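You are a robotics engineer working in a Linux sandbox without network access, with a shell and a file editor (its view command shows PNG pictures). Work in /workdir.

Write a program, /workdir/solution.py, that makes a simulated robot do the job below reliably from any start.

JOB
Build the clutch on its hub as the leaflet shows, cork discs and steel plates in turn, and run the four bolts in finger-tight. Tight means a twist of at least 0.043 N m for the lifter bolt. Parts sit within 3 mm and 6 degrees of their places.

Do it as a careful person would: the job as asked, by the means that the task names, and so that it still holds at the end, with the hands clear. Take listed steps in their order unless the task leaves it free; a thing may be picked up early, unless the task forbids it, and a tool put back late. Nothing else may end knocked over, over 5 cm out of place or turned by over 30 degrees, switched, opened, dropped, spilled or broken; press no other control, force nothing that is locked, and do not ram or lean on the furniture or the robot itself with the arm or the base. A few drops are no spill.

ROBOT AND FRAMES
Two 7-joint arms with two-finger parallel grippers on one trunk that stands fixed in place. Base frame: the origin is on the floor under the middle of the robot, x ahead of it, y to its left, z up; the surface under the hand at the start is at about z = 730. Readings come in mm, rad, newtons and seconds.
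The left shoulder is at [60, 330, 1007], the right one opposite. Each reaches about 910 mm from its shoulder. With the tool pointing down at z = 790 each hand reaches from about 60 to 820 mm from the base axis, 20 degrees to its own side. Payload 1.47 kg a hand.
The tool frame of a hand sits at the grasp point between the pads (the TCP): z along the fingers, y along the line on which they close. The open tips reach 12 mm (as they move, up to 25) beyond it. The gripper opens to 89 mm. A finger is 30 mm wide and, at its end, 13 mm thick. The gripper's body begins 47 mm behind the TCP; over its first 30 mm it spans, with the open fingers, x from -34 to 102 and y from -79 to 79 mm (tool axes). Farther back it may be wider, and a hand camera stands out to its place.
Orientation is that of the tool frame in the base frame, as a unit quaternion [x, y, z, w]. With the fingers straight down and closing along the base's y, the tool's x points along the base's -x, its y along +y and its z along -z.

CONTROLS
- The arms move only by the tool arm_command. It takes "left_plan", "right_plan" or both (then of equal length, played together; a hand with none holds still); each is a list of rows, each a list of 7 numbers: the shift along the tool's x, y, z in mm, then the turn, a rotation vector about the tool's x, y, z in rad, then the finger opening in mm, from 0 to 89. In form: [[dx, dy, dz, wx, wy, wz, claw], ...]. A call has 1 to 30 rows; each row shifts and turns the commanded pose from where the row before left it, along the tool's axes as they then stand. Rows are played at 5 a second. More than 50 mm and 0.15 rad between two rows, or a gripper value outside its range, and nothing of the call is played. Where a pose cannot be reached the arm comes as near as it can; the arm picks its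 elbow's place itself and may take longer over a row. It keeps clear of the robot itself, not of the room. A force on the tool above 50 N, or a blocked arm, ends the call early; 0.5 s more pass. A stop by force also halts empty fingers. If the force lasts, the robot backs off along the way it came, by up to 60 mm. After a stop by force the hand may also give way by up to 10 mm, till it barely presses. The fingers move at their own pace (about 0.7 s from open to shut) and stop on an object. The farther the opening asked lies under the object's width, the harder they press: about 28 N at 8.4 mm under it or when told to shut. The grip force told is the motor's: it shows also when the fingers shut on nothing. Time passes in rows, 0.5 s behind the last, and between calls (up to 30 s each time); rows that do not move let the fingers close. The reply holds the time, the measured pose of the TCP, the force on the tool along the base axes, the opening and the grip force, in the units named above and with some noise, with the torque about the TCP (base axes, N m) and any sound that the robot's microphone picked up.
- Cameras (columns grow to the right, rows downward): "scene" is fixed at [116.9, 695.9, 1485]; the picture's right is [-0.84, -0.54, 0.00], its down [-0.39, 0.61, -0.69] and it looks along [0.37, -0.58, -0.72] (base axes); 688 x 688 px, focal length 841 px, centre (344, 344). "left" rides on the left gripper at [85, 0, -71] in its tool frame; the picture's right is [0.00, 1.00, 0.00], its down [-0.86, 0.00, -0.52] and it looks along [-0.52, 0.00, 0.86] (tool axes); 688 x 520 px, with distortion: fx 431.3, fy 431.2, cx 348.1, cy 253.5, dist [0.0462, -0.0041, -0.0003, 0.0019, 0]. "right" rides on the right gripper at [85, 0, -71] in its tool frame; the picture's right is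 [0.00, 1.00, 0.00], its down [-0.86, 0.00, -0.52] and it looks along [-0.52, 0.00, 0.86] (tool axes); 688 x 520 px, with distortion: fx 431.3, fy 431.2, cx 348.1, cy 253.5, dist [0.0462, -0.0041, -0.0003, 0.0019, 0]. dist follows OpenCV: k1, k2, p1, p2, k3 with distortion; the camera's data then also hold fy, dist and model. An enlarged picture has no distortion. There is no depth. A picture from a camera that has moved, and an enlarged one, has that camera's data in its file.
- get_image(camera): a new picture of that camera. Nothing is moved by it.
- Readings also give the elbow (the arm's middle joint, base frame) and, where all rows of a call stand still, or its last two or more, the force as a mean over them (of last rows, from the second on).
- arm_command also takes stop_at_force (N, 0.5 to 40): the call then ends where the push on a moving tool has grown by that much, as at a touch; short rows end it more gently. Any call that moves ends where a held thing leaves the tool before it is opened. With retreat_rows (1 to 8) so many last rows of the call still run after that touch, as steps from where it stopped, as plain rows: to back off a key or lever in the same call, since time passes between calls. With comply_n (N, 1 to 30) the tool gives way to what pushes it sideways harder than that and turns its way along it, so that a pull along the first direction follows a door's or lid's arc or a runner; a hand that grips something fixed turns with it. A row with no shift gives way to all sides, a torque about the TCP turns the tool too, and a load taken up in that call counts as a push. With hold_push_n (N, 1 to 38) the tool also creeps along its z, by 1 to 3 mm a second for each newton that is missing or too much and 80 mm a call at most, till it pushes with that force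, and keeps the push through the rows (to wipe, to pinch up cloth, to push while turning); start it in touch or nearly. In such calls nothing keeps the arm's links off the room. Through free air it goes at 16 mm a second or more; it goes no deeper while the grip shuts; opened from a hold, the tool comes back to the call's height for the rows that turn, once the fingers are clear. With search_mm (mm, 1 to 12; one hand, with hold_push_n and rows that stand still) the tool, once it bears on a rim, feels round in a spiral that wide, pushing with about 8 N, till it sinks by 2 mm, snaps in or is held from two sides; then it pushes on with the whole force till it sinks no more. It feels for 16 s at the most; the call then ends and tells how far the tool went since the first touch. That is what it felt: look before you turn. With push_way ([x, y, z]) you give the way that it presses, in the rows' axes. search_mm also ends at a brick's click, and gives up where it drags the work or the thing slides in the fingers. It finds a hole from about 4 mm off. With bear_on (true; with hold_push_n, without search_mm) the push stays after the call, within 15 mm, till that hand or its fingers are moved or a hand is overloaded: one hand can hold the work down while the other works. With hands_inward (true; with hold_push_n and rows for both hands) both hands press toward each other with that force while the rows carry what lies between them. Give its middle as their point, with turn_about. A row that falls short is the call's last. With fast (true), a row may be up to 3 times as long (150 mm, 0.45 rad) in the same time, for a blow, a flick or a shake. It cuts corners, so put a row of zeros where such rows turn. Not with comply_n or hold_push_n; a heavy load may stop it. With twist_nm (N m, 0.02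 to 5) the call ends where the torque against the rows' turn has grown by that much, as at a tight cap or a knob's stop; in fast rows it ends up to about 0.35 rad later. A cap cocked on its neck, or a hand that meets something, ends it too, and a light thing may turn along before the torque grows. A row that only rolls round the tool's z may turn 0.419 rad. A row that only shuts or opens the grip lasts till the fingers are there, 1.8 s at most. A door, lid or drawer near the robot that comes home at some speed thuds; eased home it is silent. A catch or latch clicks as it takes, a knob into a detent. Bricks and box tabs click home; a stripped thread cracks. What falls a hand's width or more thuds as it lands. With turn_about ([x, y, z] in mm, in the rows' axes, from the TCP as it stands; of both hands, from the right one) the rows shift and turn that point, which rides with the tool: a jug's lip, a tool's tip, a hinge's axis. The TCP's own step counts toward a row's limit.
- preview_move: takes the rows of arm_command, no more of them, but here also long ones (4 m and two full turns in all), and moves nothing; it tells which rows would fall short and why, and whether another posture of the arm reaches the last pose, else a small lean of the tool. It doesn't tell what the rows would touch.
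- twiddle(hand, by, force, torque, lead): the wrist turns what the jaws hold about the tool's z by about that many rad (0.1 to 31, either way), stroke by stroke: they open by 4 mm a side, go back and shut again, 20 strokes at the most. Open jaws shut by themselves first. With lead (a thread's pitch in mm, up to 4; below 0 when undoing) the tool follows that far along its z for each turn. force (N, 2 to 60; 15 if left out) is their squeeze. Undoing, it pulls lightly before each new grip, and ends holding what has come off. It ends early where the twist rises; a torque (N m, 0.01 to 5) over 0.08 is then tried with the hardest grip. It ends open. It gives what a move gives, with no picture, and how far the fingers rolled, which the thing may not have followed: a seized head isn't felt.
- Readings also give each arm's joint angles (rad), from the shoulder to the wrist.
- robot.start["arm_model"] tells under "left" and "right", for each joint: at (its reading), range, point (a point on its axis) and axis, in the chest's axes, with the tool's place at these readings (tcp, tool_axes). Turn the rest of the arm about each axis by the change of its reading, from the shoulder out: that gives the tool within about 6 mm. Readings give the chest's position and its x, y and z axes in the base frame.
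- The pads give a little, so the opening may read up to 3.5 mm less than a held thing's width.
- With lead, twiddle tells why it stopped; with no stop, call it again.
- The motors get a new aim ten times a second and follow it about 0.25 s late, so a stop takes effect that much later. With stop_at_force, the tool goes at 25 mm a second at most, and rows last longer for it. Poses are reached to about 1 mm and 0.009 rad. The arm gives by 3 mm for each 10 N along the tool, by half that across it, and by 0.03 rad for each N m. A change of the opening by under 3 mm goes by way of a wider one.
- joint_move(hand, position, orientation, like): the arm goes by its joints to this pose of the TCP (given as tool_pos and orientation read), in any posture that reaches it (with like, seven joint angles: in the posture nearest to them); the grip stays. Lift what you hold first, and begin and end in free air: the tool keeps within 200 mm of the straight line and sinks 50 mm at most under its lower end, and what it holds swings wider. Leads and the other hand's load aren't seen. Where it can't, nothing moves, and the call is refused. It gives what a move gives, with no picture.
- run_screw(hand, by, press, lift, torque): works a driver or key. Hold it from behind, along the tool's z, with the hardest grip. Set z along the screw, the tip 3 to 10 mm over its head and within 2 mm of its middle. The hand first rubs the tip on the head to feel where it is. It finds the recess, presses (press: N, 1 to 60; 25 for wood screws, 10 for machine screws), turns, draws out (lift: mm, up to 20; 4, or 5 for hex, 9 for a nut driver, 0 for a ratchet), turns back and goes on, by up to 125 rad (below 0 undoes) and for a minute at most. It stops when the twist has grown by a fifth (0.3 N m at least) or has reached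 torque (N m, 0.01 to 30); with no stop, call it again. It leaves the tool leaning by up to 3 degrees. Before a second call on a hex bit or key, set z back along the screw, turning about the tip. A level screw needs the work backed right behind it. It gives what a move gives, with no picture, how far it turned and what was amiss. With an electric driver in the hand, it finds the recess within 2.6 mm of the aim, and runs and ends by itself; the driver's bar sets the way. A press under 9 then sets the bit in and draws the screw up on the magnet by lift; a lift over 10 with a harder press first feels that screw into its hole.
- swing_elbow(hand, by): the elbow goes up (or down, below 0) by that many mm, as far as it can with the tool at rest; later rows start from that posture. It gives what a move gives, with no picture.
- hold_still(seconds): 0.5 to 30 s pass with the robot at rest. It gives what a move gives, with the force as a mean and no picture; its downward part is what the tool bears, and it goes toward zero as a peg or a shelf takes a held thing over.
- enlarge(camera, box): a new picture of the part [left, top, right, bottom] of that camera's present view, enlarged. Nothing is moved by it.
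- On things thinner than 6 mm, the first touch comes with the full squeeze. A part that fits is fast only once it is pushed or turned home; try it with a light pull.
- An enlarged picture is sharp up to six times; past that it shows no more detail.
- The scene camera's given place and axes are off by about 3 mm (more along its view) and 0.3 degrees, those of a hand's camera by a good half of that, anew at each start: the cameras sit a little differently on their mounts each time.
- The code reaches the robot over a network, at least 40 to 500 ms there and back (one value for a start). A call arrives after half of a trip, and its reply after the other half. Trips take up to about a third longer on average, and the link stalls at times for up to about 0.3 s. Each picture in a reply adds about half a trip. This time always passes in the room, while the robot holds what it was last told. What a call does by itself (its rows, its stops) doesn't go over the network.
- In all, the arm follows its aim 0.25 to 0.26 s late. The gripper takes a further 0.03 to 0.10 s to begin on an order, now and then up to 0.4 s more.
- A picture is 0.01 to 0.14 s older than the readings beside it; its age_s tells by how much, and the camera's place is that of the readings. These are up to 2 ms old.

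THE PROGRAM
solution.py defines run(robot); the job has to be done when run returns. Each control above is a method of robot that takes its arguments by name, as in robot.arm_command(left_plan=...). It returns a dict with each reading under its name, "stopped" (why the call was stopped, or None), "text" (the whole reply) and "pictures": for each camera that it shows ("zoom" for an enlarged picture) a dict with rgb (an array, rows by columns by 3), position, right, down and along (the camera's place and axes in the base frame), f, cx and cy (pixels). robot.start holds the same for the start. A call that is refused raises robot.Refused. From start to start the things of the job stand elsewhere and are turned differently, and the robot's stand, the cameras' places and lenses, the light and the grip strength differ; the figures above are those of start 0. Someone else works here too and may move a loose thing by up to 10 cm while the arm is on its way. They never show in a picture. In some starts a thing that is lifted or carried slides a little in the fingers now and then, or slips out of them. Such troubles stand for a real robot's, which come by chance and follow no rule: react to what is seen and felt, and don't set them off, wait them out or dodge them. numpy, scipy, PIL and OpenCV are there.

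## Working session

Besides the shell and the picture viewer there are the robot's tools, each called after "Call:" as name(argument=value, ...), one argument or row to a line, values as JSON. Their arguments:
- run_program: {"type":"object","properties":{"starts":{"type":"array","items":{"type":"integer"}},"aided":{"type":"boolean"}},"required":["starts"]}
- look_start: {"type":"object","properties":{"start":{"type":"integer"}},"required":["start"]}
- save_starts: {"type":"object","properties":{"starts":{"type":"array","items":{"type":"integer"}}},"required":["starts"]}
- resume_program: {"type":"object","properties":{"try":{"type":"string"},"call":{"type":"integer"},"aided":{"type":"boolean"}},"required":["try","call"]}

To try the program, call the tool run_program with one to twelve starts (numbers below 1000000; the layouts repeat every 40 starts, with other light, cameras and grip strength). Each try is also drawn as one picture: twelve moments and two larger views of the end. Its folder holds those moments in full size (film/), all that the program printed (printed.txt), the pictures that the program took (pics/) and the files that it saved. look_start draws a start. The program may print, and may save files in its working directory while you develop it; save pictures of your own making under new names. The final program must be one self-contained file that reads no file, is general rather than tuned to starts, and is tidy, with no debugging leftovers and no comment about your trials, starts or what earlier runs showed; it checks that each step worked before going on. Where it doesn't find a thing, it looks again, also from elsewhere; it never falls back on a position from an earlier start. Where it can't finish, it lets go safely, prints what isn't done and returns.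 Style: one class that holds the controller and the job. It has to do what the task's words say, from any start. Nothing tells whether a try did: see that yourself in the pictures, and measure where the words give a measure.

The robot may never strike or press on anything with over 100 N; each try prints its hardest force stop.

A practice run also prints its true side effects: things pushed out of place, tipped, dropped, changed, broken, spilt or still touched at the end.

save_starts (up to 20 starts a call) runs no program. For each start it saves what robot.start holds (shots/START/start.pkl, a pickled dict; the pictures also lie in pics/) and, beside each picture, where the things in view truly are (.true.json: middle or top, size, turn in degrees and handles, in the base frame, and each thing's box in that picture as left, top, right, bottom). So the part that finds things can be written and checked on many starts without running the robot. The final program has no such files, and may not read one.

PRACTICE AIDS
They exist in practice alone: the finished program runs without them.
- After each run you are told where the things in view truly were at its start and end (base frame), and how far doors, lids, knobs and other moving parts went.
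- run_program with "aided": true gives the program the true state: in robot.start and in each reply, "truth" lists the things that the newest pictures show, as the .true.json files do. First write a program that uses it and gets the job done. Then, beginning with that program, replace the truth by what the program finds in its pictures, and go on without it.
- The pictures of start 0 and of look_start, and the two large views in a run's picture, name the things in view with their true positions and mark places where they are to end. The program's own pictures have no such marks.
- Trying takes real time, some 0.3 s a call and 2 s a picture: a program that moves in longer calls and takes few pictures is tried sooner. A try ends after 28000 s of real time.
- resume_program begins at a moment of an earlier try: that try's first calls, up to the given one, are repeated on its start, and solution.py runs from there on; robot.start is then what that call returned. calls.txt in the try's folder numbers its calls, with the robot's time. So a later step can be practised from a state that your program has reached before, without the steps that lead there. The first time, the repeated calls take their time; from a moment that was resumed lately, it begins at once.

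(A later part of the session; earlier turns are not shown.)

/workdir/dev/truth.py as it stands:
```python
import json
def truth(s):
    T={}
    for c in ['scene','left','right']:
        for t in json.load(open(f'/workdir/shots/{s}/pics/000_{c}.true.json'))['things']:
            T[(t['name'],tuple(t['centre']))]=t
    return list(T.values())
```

```bash
cd /workdir; cat src/p_handle.py src/d_hand.py
```

```text
    # ------------------------------------------------------------ picking up

    def tries_at(self, pose):
        """How often the fingers have been set to work at about this pose."""
        return sum(norm(pose[0] - position) < 15 and abs(np.diag(axes.T @ pose[1])).min() > 0.88 for position, axes in self.tried)

    def clash(self, pose, opening):
        """How far the finger tips at this pose would be in a rib, a board or the bench."""
        x, y = np.mgrid[-15:16:2, -9:10:2].reshape(2, -1)
        tips = to_world(pose, np.c_[x, y + np.sign(y) * opening / 2, np.full(len(x), tip_reach(opening))])
        return (self.ground[cells_of(tips)] - tips[:, 2]).max()

    def can_fit(self, hand, thing, grip, obstacles):
        """Whether a grip lets a hand put a thing on the hub without taking hold of it anew."""
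        if thing.kind not in SLIM:
            return True
        load = as_load(thing, compose(thing.pose, grip.local), grip.width)
        if load.held[1][2, 2] > -0.62 or stands(thing):
            return load.held[1][2, 2] < 0 and stands(thing)
        position = next(position for kind, position in STEPS[len(self.built):] if kind == thing.kind)
        return any(depth < POST_TOP - 2 for _, depth in self.turns_for(hand, load, position, obstacles))

    def best_grip(self, thing):
        """The grip that suits a thing best, with its hand, or None."""
        obstacles, over_hub = self.surroundings(thing), (self.hub.pose[0] + 100 * UP, hand_axes(180, 0))
        handicaps = {hand: 2 * rank + 2 * (self.posture(hand, over_hub) is None) + 3 * self.setbacks.count((hand, thing.kind))
                     for rank, hand in enumerate(self.hands_for(middle(thing)))}
        grips = [(grip, compose(thing.pose, grip.local)) for grip in grips_on(thing)]
        grips = [(grip.cost + 4 * self.tries_at(pose) + 3 * np.clip(self.clash(pose, grip.opening) + 0.3, 0, 3), grip, pose)
                 for grip, pose in grips]
        least, best = np.inf, None
        for cost, grip, pose in sorted(grips, key=itemgetter(0)):
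            if cost + min(handicaps.values()) >= least:
                break
            room = self.room(pose, obstacles, grip.opening, grip.width)
            cost += 1.2 * max(0, 4 - room) * (not grip.floored) + 6 * self.is_hidden(HANDS[0], pose, thing)
            stops = [(pose[0] + HOVER * grip.way + z * UP, pose[1]) for z in (0, 25, 60, 100)]
            for hand, handicap in handicaps.items():
                strain = self.strain(hand, pose, obstacles) if room > -0.3 and cost + handicap < least else None
                if strain is None or cost + handicap + strain >= least or not all(
                        self.room(stop, obstacles, grip.opening) > min(room, 2) - 0.5
                        and self.strain(hand, stop, obstacles) is not None for stop in stops):
                    continue
                final = self.can_fit(hand, thing, grip, obstacles)
                total = cost + handicap + strain + 8 * (not final)
                if total < least:
                    least, best = total, Record(**vars(grip), hand=hand, final=final, total=total)
                    best.note = ('grip', hand, thing.kind, 'cost %.1f room %.1f' % (least, room), 'final' if final else 'TRANSFER', 'at', to_world(thing.pose, grip.point), 'tilt %.0f below %.1f width %.1f clash %.1f' % (degrees_between(thing.pose[1][:, 2], UP), grip.below, grip.width, self.clash(pose, grip.opening)), 'z', pose[1][:, 2])  #D
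        return best

    def close_in(self, hand, thing, grip):
        """Brings the open fingers round a thing; tells whether they are where they should be."""
        for _ in range(3):
            before, goal = self.push(hand), compose(thing.pose, grip.local)
            free = self.slide(hand, (goal[0] + grip.floored * UP, goal[1]), 3, stop_at_force=8)
            if grip.floored or not free:
                self.press(hand, 3, -grip.way)
            bears = self.push(hand) - before > 1.7
            if not self.see_again(hand, thing, spread(1, 1, 1, 1)):
                return False
            miss = to_world(self.tool(hand), to_local(grip.local, grip.point)) - to_world(thing.pose, grip.point)
            depth, aside = grip.below - miss @ grip.way, abs(miss @ goal[1][:, 1])
            log('  close in', miss, 'depth %.1f of %.1f aside %.1f' % (depth, grip.below, aside), 'push %.1f' % (self.push(hand) - before))  #D
            if aside < 2.5 and depth > grip.least and (bears or grip.floored or depth < grip.below + 1.4):
                return True
            if bears and aside < 2.5:
                return False
            self.shift(hand, 4 * grip.way)
        return False

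    def push(self, hand):
        return self.state[hand + "_force"][2]

    def holds(self, hand):
        load = self.load[hand]
        return load is not None and self.opening(hand) > load.width - 2.2

    def has_lost(self, hand):
        return self.load[hand] is not None and not self.holds(hand)

    def see_load(self, hand, doubt, also=()):
        """Measures where the held thing sits in the hand; gives the picture, or None if it is not seen."""
        load = self.load[hand]
        guess = Record(kind=load.kind, pose=compose(self.tool(hand), load.held))
        view = self.look(hand, np.vstack([skin(guess), *also]), 3)
        found = fit(view, load.kind, guess.pose, doubt)
        log('  load sc %.2f' % found.score, 'slid', change_between(load.held, compose(inverse(view.tool), found.pose)) * [1, 1, 1, 57, 57, 57], 'opening', self.opening(hand), self.state[hand + '_finger_force'])  #D
        if found.score < 0.4:
            return None
        load.held = compose(inverse(view.tool), found.pose)
        return view

    def lift_off(self, hand):
        """Raises the held thing, first drawing it out from under the hub's flange and the discs on it."""
        points = to_local(self.hub.pose, self.load_points(hand, self.aim[hand]))
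        overhang = CORK_TEETH if self.built else FLANGE
        under = (norm(points[:, :2]) < overhang + 2) & (points[:, 2] < FLANGE_TOP)
        if under.any():
            self.shift(hand, UP * np.clip(FLANGE_TOP - 7 - points[under, 2].max(), 0.5, 12), 3)
            way = unit(points.mean(0) * [1, 1, 0]) @ self.hub.pose[1].T
            self.shift(hand, way * (overhang + 3.5 - norm(points[:, :2]).min()), 4, stop_at_force=10)
        self.shift(hand, 26 * UP, 5)

    def drag(self, hand, thing, grip):
        """Slides a disc or plate off what it lies on, with the shut fingers on its rim."""
        centre, length = middle(thing), 32
        others = np.vstack([skin(other) for other in [self.hub, *self.loose] if norm(middle(other) - centre) > 40])
        outward = unit(to_world(thing.pose, grip.point) - centre)
        way = max((outward, -outward), key=lambda way: min(60, norm((others - centre - length * way)[:, :2]).min())
                  * self.area[cells_of(centre + 60 * way)][0])
        self.set_claw(hand, 2)
        self.shift(hand, -20 * grip.way, 2, stop_at_force=3)
        self.shift(hand, length * way, 4, hold_push_n=4, push_way=(-grip.way @ self.aim[hand][1]).tolist())
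        self.shift(hand, 20 * grip.way)
        thing.pose = (thing.pose[0] + length * way, thing.pose[1])
        log('DRAGGED', desc(thing), way)  #D

    def pick_up(self, thing, grip):
        """One go at picking a thing up; tells whether it is in the hand."""
        log(*grip.note)  #D
        hand, pose, thick = grip.hand, compose(thing.pose, grip.local), False
        self.make_way_for(hand)
        self.set_claw(hand, grip.opening)
        self.tried.append(pose)
        if not self.travel(hand, (pose[0] + HOVER * grip.way, pose[1])):
            return False
        if self.see_again(hand, thing, thing.doubt + spread(1, 1, 1, 1)) and self.close_in(hand, thing, grip):
            self.load[hand] = as_load(thing, self.tool(hand), grip.width)
            self.set_claw(hand, grip.claw, 2)
            log('  shut', self.opening(hand), self.state[hand + '_finger_force'], self.state[hand + '_force'])  #D
            thick = self.opening(hand) > grip.width + 1.3
            if self.holds(hand) and not thick:
                self.lift_off(hand)
                if self.holds(hand) and self.see_load(hand, spread(1.5, 1.5, 3, 3)):
                    self.load[hand].width = self.opening(hand)
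                    self.loose = without(self.loose, thing)
                    return True
            self.let_go(hand, grip.opening)
        self.shift(hand, HOVER * grip.way)
        if thing.kind in RINGS and not self.is_on_hub(thing) and (thick or thing.failures % 4 == 0):
            self.drag(hand, thing, grip)
        return False

    def let_go(self, hand, opening):
        self.load[hand] = None
        self.set_claw(hand, opening, 2)

    # ---------------------------------------------------------------- fitting

    def tool_for(self, load, place, height):
        """The tool's pose that holds a load over its place on the hub, at a height."""
        goal = compose(self.hub.pose, (np.r_[place[0][:2], height], place[1]))
        return compose(goal, inverse(load.held))

    def turns_for(self, hand, load, position, obstacles):
        """The ways to turn a load over its position, best first: each a place and the height it can go down to."""
        mouth, choices = DRUM_TOP if load.kind in RINGS else POST_TOP, []
        heights = np.arange(mouth + 6, max(position[2], mouth - 12), -0.5)
        for angle in range(0, 360, SHAPES[load.kind].period if load.kind not in SLIM else 15):
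            place = (np.array(position, float), about_z(angle))
            strains = [self.strain(hand, self.tool_for(load, place, mouth + rise), obstacles, 0.4) for rise in (0, 50)]
            if None in strains:
                continue
            clear = bisect(heights, False, key=lambda z: self.room(self.tool_for(load, place, z), obstacles,
                                                                   load.width + RELEASE, load.width) < 0.8)
            if clear:
                depth = heights[clear - 1]
                choices.append((max(strains) + 0.25 * depth + max(0, depth - mouth + 6), place, depth))
        if load is self.load[hand]: log('turns', [(round(float(c[0]), 1), round(float(c[2]), 1)) for c in sorted(choices, key=itemgetter(0))[:4]])  #D
        return [choice[1:] for choice in sorted(choices, key=itemgetter(0))]

    def hub_in(self, view, part):
        """The hub's pose as this view shows it, from whatever lies nearest to the part's place."""
        if part.kind in RINGS:
            return fit(view, "hub", self.hub.pose, spread(1.2, 0.8, 0.3, 0.3), [part, *self.built])
        if part.kind in ("gold", "spring"):
            return fit(view, "posts", self.hub.pose, spread(1.2, 0.5, 0.05, 0.3))
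        mark = next(thing for thing in self.built if thing.kind == ("gold" if part.kind == "star" else "star"))
        covers = [thing for thing in (part, *self.built) if thing.kind == part.kind]
        found = fit(view, mark.kind, mark.pose, spread(1.2, 0.5, 0.5, 0.5), covers)
        return Record(pose=(self.hub.pose[0] + found.pose[0] - mark.pose[0], self.hub.pose[1]), score=found.score)

    def line_up(self, hand, place, height, tolerance, tries=6):
        """Brings the load over its place until the picture shows it within the tolerance."""
        load, goal = self.load[hand], (np.r_[place[0][:2], height], place[1])
        posts = to_world(self.hub.pose, [(*post, POST_TOP) for post in POSTS])
        offsets = [np.zeros(3)]
        for attempt in range(tries):
            pose = self.tool_for(load, place, height)
            self.slide(hand, (pose[0] + np.mean(offsets[-3:], 0), pose[1]), 3, stop_at_force=6)
            view = self.holds(hand) and self.see_load(hand, spread(0.7, 0.7, 1.5, 1.5), [posts - 7, posts + 7])
            if not view:
                return False
            part = Record(kind=load.kind, pose=compose(view.tool, load.held))
            hub = self.hub_in(view, part)
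            miss = change_between(compose(hub.pose, goal), part.pose)
            log('  miss', miss * [1, 1, 1, 57, 57, 57], 'hub', to_world(hub.pose, goal[0]) - to_world(self.hub.pose, goal[0]), 'sc %.2f' % hub.score, 'F', self.state[hand + '_force'])  #D
            if norm(miss[:2]) < tolerance * (1 + 0.15 * attempt) and norm(miss[3:]) < 0.04:
                return True
            asked = to_world(self.aim[hand], load.held[0]) - to_world(self.hub.pose, goal[0])
            offsets.append((asked - miss[:3]) * [1, 1, 0])
        return norm(miss[:2]) < 2.5 * tolerance

    def sink(self, hand, way_down, enough):
        """Lowers the load onto the posts; tells whether it went down far enough."""
        start = self.tool(hand)[0][2]
        if not self.shift(hand, -way_down * UP, 1.2, stop_at_force=3.5) and start - self.tool(hand)[0][2] < enough:
            self.press(hand, 5, rows=2, search_mm=2.5)
        log('  sank %.1f of %.1f' % (start - self.tool(hand)[0][2], way_down), self.state[hand + '_force'])  #D
        return start - self.tool(hand)[0][2] >= enough

    def put_on(self, hand, position):
        """Takes the load to where it can be let go, unless it slips out; gives its place as it is turned, or None."""
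        load = self.load[hand]
        kind, mouth = load.kind, DRUM_TOP if load.kind in RINGS else POST_TOP
        over = {"cork": 0.7, "steel": 0.7, "bolt": 5}.get(kind, 2)
        for turned, depth in self.turns_for(hand, load, position, self.obstacles(hand))[:4]:
            height = max(depth, mouth + over)
            if self.travel(hand, self.tool_for(load, turned, height + 14)) or self.has_lost(hand):
                break
        else:
            return None
        for _ in range(3):
            lined_up = self.holds(hand) and self.line_up(hand, turned, height, 0.9 if kind in RINGS else 0.7)
            if lined_up and (kind in RINGS or self.sink(hand, height - depth, height - max(depth + 1, mouth - 2.5))):
                return turned
            if self.has_lost(hand):
                return turned
            self.shift(hand, 6 * UP, 3)
        return None

    # ------------------------------------------------------------------ bolts

    def height_of(self, thing):
        return to_local(self.hub.pose, thing.pose[0])[2]

    def see_bolt(self, hand, bolt):
        """Measures a bolt in its post; gives the way from the finger tips to their place on its head, or None."""
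        view = self.look(hand, to_world(self.hub.pose, [(*post, POST_TOP + 6) for post in POSTS]), 12)
        hub = self.hub_in(view, bolt)
        seat = to_local(self.hub.pose, bolt.pose[0])
        found = fit(view, "bolt", (to_world(hub.pose, seat), bolt.pose[1]), spread(0.5, 2, 3, 3), any_twist=True)
        seat[2] = to_local(hub.pose, found.pose[0])[2]
        log('  bolt', desc(found), to_local(hub.pose, found.pose[0]), 'hub sc %.2f' % hub.score)  #D
        if min(found.score, hub.score) < 0.4:
            return None
        bolt.pose, bolt.seen = (to_world(self.hub.pose, seat), found.pose[1]), True
        return to_world(hub.pose, seat + 16.3 * UP) - to_world(view.tool, tip_reach(10) * UP)

    def strokes(self, hand, offset, rolls):
        """Moves by an offset and turns a bolt by strokes of so many rows; tells whether they met a twist."""
        start = (self.aim[hand][0] + offset, self.aim[hand][1])
        rows = [(0, 4), *[(ROLL, 4)] * rolls, (0, 4), (0, 15), *[(-ROLL, 15)] * rolls, (0, 15)]
        rows = [[0, 0, 0, 0, 0, np.radians(roll), claw] for roll, claw in rows] * (29 // len(rows))
        if self.play(hand, [[*offset @ start[1], 0, 0, 0, 15]] + rows, twist_nm=FINGER_TIGHT):
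            return False
        met = "torque" in self.state["stopped"]
        self.set_claw(hand, 15)
        self.slide(hand, start)
        return met

    def run_in(self, hand, bolt):
        """Turns a bolt with the fingers until it is down on its post and tight; tells whether it is.

        Beside other bolts the fingers only have room while they close along a side of the square of posts.
        """
        crowded = any(other.kind == "bolt" and 10 < norm(other.pose[0] - bolt.pose[0]) < 36 for other in self.built)
        self.set_claw(hand, 15)
        obstacles, over, choices = self.obstacles(hand), bolt.pose[0] + (tip_reach(10) + 26) * UP, []
        for rolls, side in product((2,) if crowded else (5, 2), range(0, 360, 90)):
            sweep = [(over, self.hub.pose[1] @ hand_axes(side + ROLL * (1 - k), 0)) for k in range(rolls + 1)]
            strains = [self.strain(hand, pose, obstacles) for pose in sweep]
            if (self.hub.pose[0] - over) @ sweep[0][1][:, 0] > 0 and None not in strains:
                choices.append((max(strains) - rolls, rolls, sweep[0]))
        rolls = next((rolls for _, rolls, pose in sorted(choices, key=itemgetter(0)) if self.travel(hand, pose)), 0)
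        if not rolls:
            return False
        met = tight = False
        for _ in range(36):
            before = heading(bolt.pose[1][:, 0])
            miss = self.see_bolt(hand, bolt)
            if miss is None:
                break
            log('HEIGHT %.1f' % self.height_of(bolt), 'hex %.1f' % wrap(heading(bolt.pose[1][:, 0]), 60), miss, self.state['t'])  #D
            tight = (met and abs(wrap(heading(bolt.pose[1][:, 0]) - before, 60)) < 4
                     and self.height_of(bolt) < BOLT_SEAT + 1.8)
            if tight:
                break
            if norm(miss) > 2.6:
                self.shift(hand, miss * 0.85, 2, stop_at_force=6)
            met = norm(miss) <= 2.6 and self.strokes(hand, 0.4 * miss - rolls * 0.12 * UP, rolls)
        self.shift(hand, 25 * UP)
        return tight


# ------------------------------------------------------------- hand and arm

CAMERA_WAY = unit([-0.5175, 0, 0.8557])
MOUNT = (np.array([85.0, 0, -71]), np.array([[0, 1, 0], np.cross(CAMERA_WAY, [0, 1, 0]), CAMERA_WAY]).T)
FRAME = np.array([688, 520])
LENS_FOCAL, LENS_CENTRE = 431.3, np.array([348.1, 253.5])
WIDE_OPEN = 89.0


def tip_reach(opening):
    """How far the finger tips stand beyond the tool's origin."""
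    return np.sqrt(52.7 ** 2 - (opening / 2 - 9.5) ** 2) - 27.3


def hand_boxes(opening, shut=None):
    """Boxes (low corner, high corner) that the hand fills as it shuts; in its tool frame, fingers first."""
    shut = opening if shut is None else shut
    half, tip = opening / 2, max(tip_reach(opening), tip_reach(shut))
    finger = [((-15.5, shut / 2, tip - 57), (15.5, half + 9.5, tip)),
              ((-15.5, shut / 2, tip - 57), (15.5, half + 12.8, tip - 4)),
              ((-16, half, -95), (16, 44 + 0.82 * half, tip - 35 - half / 2))]
    mirrored = [((x0, -y1, z0), (x1, -y0, z1)) for (x0, y0, z0), (x1, y1, z1) in finger]
    body = [((-38, -52, -160), (38, 52, -46)), ((30, -16, -102), (109, 16, -60)),
            ((-58, -25, -122), (-30, 25, -80)), ((-48, -48, -290), (48, 48, -160))]
    return np.array([box for pair in zip(finger, mirrored) for box in pair] + body, float)


def box_corners(boxes):
    return np.stack([boxes[..., corner, [0, 1, 2]] for corner in product((0, 1), repeat=3)], -2)


def finger_outline(opening):
    """Places and tangents of the fingers' outline as the hand camera sees it."""
    half, tip = opening / 2, tip_reach(opening)
    rows = []
    for side in (-1, 1):
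        rows += [(x, side * half, tip - 1.2, 1, 0, 0) for x in np.arange(-10, 10.1, 1.5)]
        rows += [(-15, side * half, tip - z, 0, 0, 1) for z in np.arange(6, 26, 1.5)]
        rows += [(16, side * (half + 6.8), tip - z, 0, 0, 1) for z in np.arange(5, 17, 1.5)]
        rows += [(15.03, side * (half + y), tip - 1.38, 0, 1, 0) for y in np.arange(3, 6.1, 0.4)]
    rows = np.array(rows)
    return rows[:, :3], rows[:, 3:]


def mount_from_fingers(views, opening):
    """The pose of a hand camera in its tool frame that puts the fingers where these views show them."""
    points, tangents = finger_outline(opening)
    shift = np.zeros(3)
    for search in (2.5, 0.5, 0):
        found = []
        for view in views:
            view.pose = (MOUNT[0] + shift, MOUNT[1])
            seen = in_sight(view, points)
            pixels, normals, slopes = edge_frames(view, points[seen], tangents[seen], 0)
            found.append((view, pixels, normals, -slopes[:, :3]))
        slopes = np.vstack([item[3] for item in found])
        if search:
            reach = 9 * search * norm(slopes).max() / 3
            profiles = [edge_profiles(*item[:3], reach, reach / 40) for item in found]
            offsets, worth = profiles[0][0], np.minimum(np.vstack([p[1] for p in profiles]), 1)
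            trials = np.random.default_rng(0).normal(size=(20000, 3)) * search
            columns = np.rint((trials @ slopes.T - offsets[0]) / (reach / 40)).astype(int)
            scores = worth[np.arange(len(worth)), np.clip(columns, 0, len(offsets) - 1)].mean(1)
            shift = shift + trials[scores.argmax()]
        else:
            offsets, trust = np.hstack([nearest_edges(*item[:3], 4.0) for item in found])
            shift = shift + np.linalg.lstsq(slopes * trust[:, None], offsets * trust, rcond=None)[0]
    return MOUNT[0] + shift, MOUNT[1]


def arm_chain(model, angles):
    """Points and axes of the joints, and the tool's pose, for these joint angles."""
    origin, axes = model.chest, np.eye(3)
    points, ways = [], []
    for way, point, angle in zip(model.axes, model.points, angles - model.at):
        points.append(axes @ point + origin)
        ways.append(axes @ way)
        step = turn(way * angle)
        origin, axes = origin + axes @ (point - step @ point), axes @ step
    return np.array(points), np.array(ways), compose((origin, axes), model.tool)


def arm_angles(model, pose, lean=0.0):
    """Joint angles for a tool pose with the elbow up and leaning inward by so many mm, or None."""
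    wrist = pose[0] - 247 * pose[1][:, 2] - model.shoulder
    if norm(wrist) > 720:
        return None
    bearing = heading(wrist)
    inward = spoke(bearing + 90) * model.side
    angles = np.array([model.side * np.radians(bearing), 0.2, 0, 1.7, 0, 1.5, 0])
    left = arm_chain(model, angles)[2][1].T @ pose[1]
    angles[6] = model.side * np.arctan2(left[1, 0] - left[0, 1], left[0, 0] + left[1, 1])
    for leaning in (False, True) if lean else (False,):
        for _ in range(30):
            points, ways, tool = arm_chain(model, angles)
            if leaning:
                row = np.r_[np.cross(ways[:3], points[3] - points[:3]) @ inward, 0, 0, 0, 0]
                off = lean - (points[3] - model.shoulder) @ inward
            else:
                row, off = np.eye(7)[2] * 200, -200 * angles[2]
            miss = np.r_[pose[0] - tool[0], 200 * turn_of(pose[1] @ tool[1].T), off]
            if norm(miss) < 0.05:
                break
            slopes = np.vstack([np.cross(ways, tool[0] - points).T, 200 * ways.T, row])
            step = np.linalg.solve(slopes.T @ slopes + 9 * np.eye(7), slopes.T @ miss)
            angles = angles + step * min(1, 0.4 / abs(step).max())
    angles[6] = wrap(angles[6], 2 * np.pi)
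    inside = (angles > model.limits[:, 0] + 0.1) & (angles < model.limits[:, 1] - 0.1)
    return angles if norm(miss[:6]) < 0.3 and inside.all() and angles[3] > 0.6 else None


def forearm_edge(points, ways):
    """The least y of the right forearm, whose motor stands out sideways at the elbow."""
    along = unit(points[4] - points[3])
    return min((points[3] - 120 * ways[3])[1] - 32, (points[3] + 100 * along - 100 * ways[3])[1] - 45)
```

```bash
cd /workdir; cp -r src src_bak_1940; cat dev/ed.py; cat dev/fake.py; cat dev/off2.py; cat dev/layouts.py | head -60; cat dev/build.py; ls dev
```

```text
def sub(p,a,b,n=1):
    p=p if '/' in p else [f for f in __import__('glob').glob('/workdir/src/*.py') if f.split('/')[-1].startswith(p)][0]
    s=open(p).read(); assert a in s,(p,a); assert n==0 or s.count(a)==1,('many',a); open(p,'w').write(s.replace(a,b))
def cut(p,a,b,new):
    p=p if '/' in p else [f for f in __import__('glob').glob('/workdir/src/*.py') if f.split('/')[-1].startswith(p)][0]
    s=open(p).read(); i=s.index(a); j=s.index(b,i) if b else len(s); open(p,'w').write(s[:i]+new+s[j:])
from lib import *
def fake(start=0):
    S=pickle.load(open(f'/workdir/shots/{start}/start.pkl','rb')); S['arm_model']=pickle.load(open('/workdir/runs/007_start0/arm.pkl','rb')); c=Clutch(Record(start=S,Refused=ValueError))
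    def swing_to(hand,pose,angles):
        c.aim[hand]=pose; c.state[hand+'_joint angles']=angles; c.state[hand+'_tool_pos']=pose[0]; c.state[hand+'_orientation']=Rotation.from_matrix(pose[1]).as_quat(); return True
    def set_claw(hand,o,rows=1): c.state[hand+'_opening']=o; c.claw[hand]=o
    c.swing_to=swing_to; c.set_claw=set_claw; c.calibrate=lambda h:0
    return c
def restore(run,call=None):
    c=fake(); d0=None
    with open(glob.glob(f'/workdir/runs/{run}*/states.pk')[0] if not os.path.exists(f'/workdir/runs/{run}') else f'/workdir/runs/{run}/states.pk','rb') as f:
        while 1:
            try: n,d=pickle.load(f)
            except EOFError: break
            if call is None or n<=call: d0=d
    c.__dict__.update(pickle.loads(__import__('zlib').decompress(d0) if d0[0]==0x78 else d0))
    for h in HANDS:
        q=c.__dict__.get('_q',{}).get(h); q=c.posture(h,c.aim[h]) if q is None else q
        c.swing_to(h,c.aim[h],q); c.state[h+'_opening']=c.load[h].width if c.load[h] else c.claw[h]
    return c
from fake import *
import collections
def find_call(run,key):
    for l in open(f'/workdir/runs/{run}/log.txt'):
        if key in l: return int(l[1:].split('/')[0])
def analyse(c,t):
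    obstacles=c.surroundings(t); near=obstacles[norm(obstacles[:,:3]-middle(t))<260]
    hubonly=np.vstack([balls(to_world(c.hub.pose,BASE_PLATE),3),balls(skin(c.hub),0)])
    R=collections.Counter(); best={}
    for s in shoves_for(t,hubonly,c.hub):
        position,axes=s.start
        stops=[(position+o,axes) for o in (*np.outer(np.linspace(0,s.length,8),s.way),*np.outer((-20,-DRAW_BACK),axes[:,2]))]
        if not all(c.room(p,hubonly,s.opening,floor=BASE_TOP+2)>0.7 for p in stops): continue
        slope=round(np.degrees(np.arcsin(-axes[2,2]))); ahead=unit(axes[:,2]*[1,1,0])
        tip=to_world(s.start,[0,-np.sign(axes[2,1])*s.opening/2,tip_reach(s.opening)]); bite=round((tip-middle(t))@ahead) if slope<89 else 0
        others=all(c.room(p,near,s.opening,floor=BASE_TOP+2)>0.7 for p in stops); run=clear_run(t,s.way,near) is not None
        arm=''
        for h in HANDS:
            ps=(stops[0],stops[7],c.lifted(h,stops[-1]))
            if any(c.posture(h,p) is None for p in ps): arm+='-'
            elif any(c.strain(h,p,obstacles) is None for p in ps): arm+='s'
            else: arm+=h[0].upper()
        best.setdefault((round(heading(s.way)),round(heading(-ahead)),slope),[]).append((bite,s.length,others,run,arm))
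    for k,v in sorted(best.items()):
        b=max(x[0] for x in v); v=[x for x in v if x[0]==b]
        print('    way %4d from %4d slope %d'%k,'bite',b,'len',v[0][1],' '.join(('' if x[2] else 'HAND')+('' if x[3] else 'RUN')+':'+x[4] for x in v))
if __name__=='__main__':
  for run,kind,xy in (('062_start87','spring',(19,45)),('062_start90','spring',(-44,-10)),('062_start98','bolt',(24,-29)),('062_start86','spring',(15,-35))):
    c=restore(run,find_call(run,' CLEAR '))
    for h in HANDS: c.swing_to(h,c.rest_pose(h),c.posture(h,c.rest_pose(h)))
    t=min(c.of_kind(kind),key=lambda t:norm((middle(t)-c.hub.pose[0])[:2]-xy)); print(run,c.hub.pose[0],desc(t),middle(t)-c.hub.pose[0])
    analyse(c,t)
from fake import *
import truth,re
H=pickle.load(open('hubs.pkl','rb')); H={k:v[:2] for k,v in H.items()}
for run in sorted(glob.glob('/workdir/runs/05[5-8]_*')+glob.glob('/workdir/runs/060_*')):
    s=int(run.split('start')[1])%40
    for L in open(run+'/log.txt'):
        m=re.search(r'\] hub hub \[([^\]]*)\]',L)
        if m: H[s]=np.array(m[1].split(),float)[:2]; break
from collections import Counter
for s in range(40):
    T=truth.truth(s)
    if s not in H:
        S=pickle.load(open(f'/workdir/shots/{s}/start.pkl','rb')); v=make_view(S['pictures']['scene'])
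        import io,contextlib
        with contextlib.redirect_stdout(io.StringIO()): hs=hub_hints(plan_of(v,BASE_TOP+15))
        hs=[p for p in hs if -250<p[1]<60]
        if not hs: print(s,'no hub'); continue
        H[s]=hs[0][:2]
    h=H[s]; out=[]
    for t in T:
        d=np.array(t['centre'][:2])-h
        k=t['name'].split()[0]; k={'blue':'spring','lifter':'bolt'}.get(k,k)
        if norm(d)<dict(star=80,spring=66,bolt=66).get(k,105): out.append('%s(%d,%d,%d)r%d'%(k,*d,t['centre'][2],norm(d)))
        elif k in SLIM and t['tilt']>30: out.append('%sT%d(%d,%d)'%(k,t['tilt'],*d))
    n=Counter(t['name'].split()[0] for t in T)
    print(s,h.round(),' '.join(out),'| missing',{k:v-n[k] for k,v in dict(cork=4,steel=3,gold=1,star=1,blue=4,lifter=4).items() if n[k]!=v})
import glob,sys,re
src=''.join(open(f).read() for f in sorted(glob.glob('/workdir/src/*.py')))
if sys.argv[1:]==['final']:
    src=''.join(l for l in src.splitlines(True) if not l.rstrip().endswith('#D'))
else:
    src+=open('/workdir/dev/hooks.py').read()
    for a in sys.argv[1:]:
        if ':' in a: src=src.replace('RESUME = None','RESUME = (%r, %s)'%tuple(a.split(':')))
        else: src+='\n\n'+open(f'/workdir/dev/{a}.py').read()
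open('/workdir/solution.py','w').write(src); compile(src,'solution.py','exec'); print(len(src.splitlines()),'lines')
__pycache__
bh.py
bh2.py
build.py
cl.sh
e1.py
e2.py
e3.py
e4.py
e5.py
e6.py
e7.py
e8.py
ed.py
fake.py
hooks.py
hubs.pkl
layouts.py
lg.sh
lib.py
m_hub.py
m_noise.py
m_parts.py
meas.py
mon.log
mon.sh
mont.py
noise.pkl
off1.py
off2.py
prof1.py
q.py
q2.py
reg.py
rib.py
rib2.py
rib3.py
show.py
star1.py
star2.py
surv.py
t1.py
t2.py
t3.py
t4.py
t5.py
t6.py
t7.py
t8.py
t9.py
tests.py
truth.py
under.py
why.py
x1.py
x2.py
x3.py
x4.py
x5.py
x6.py
x7.py
x8.py
xlib.py
```

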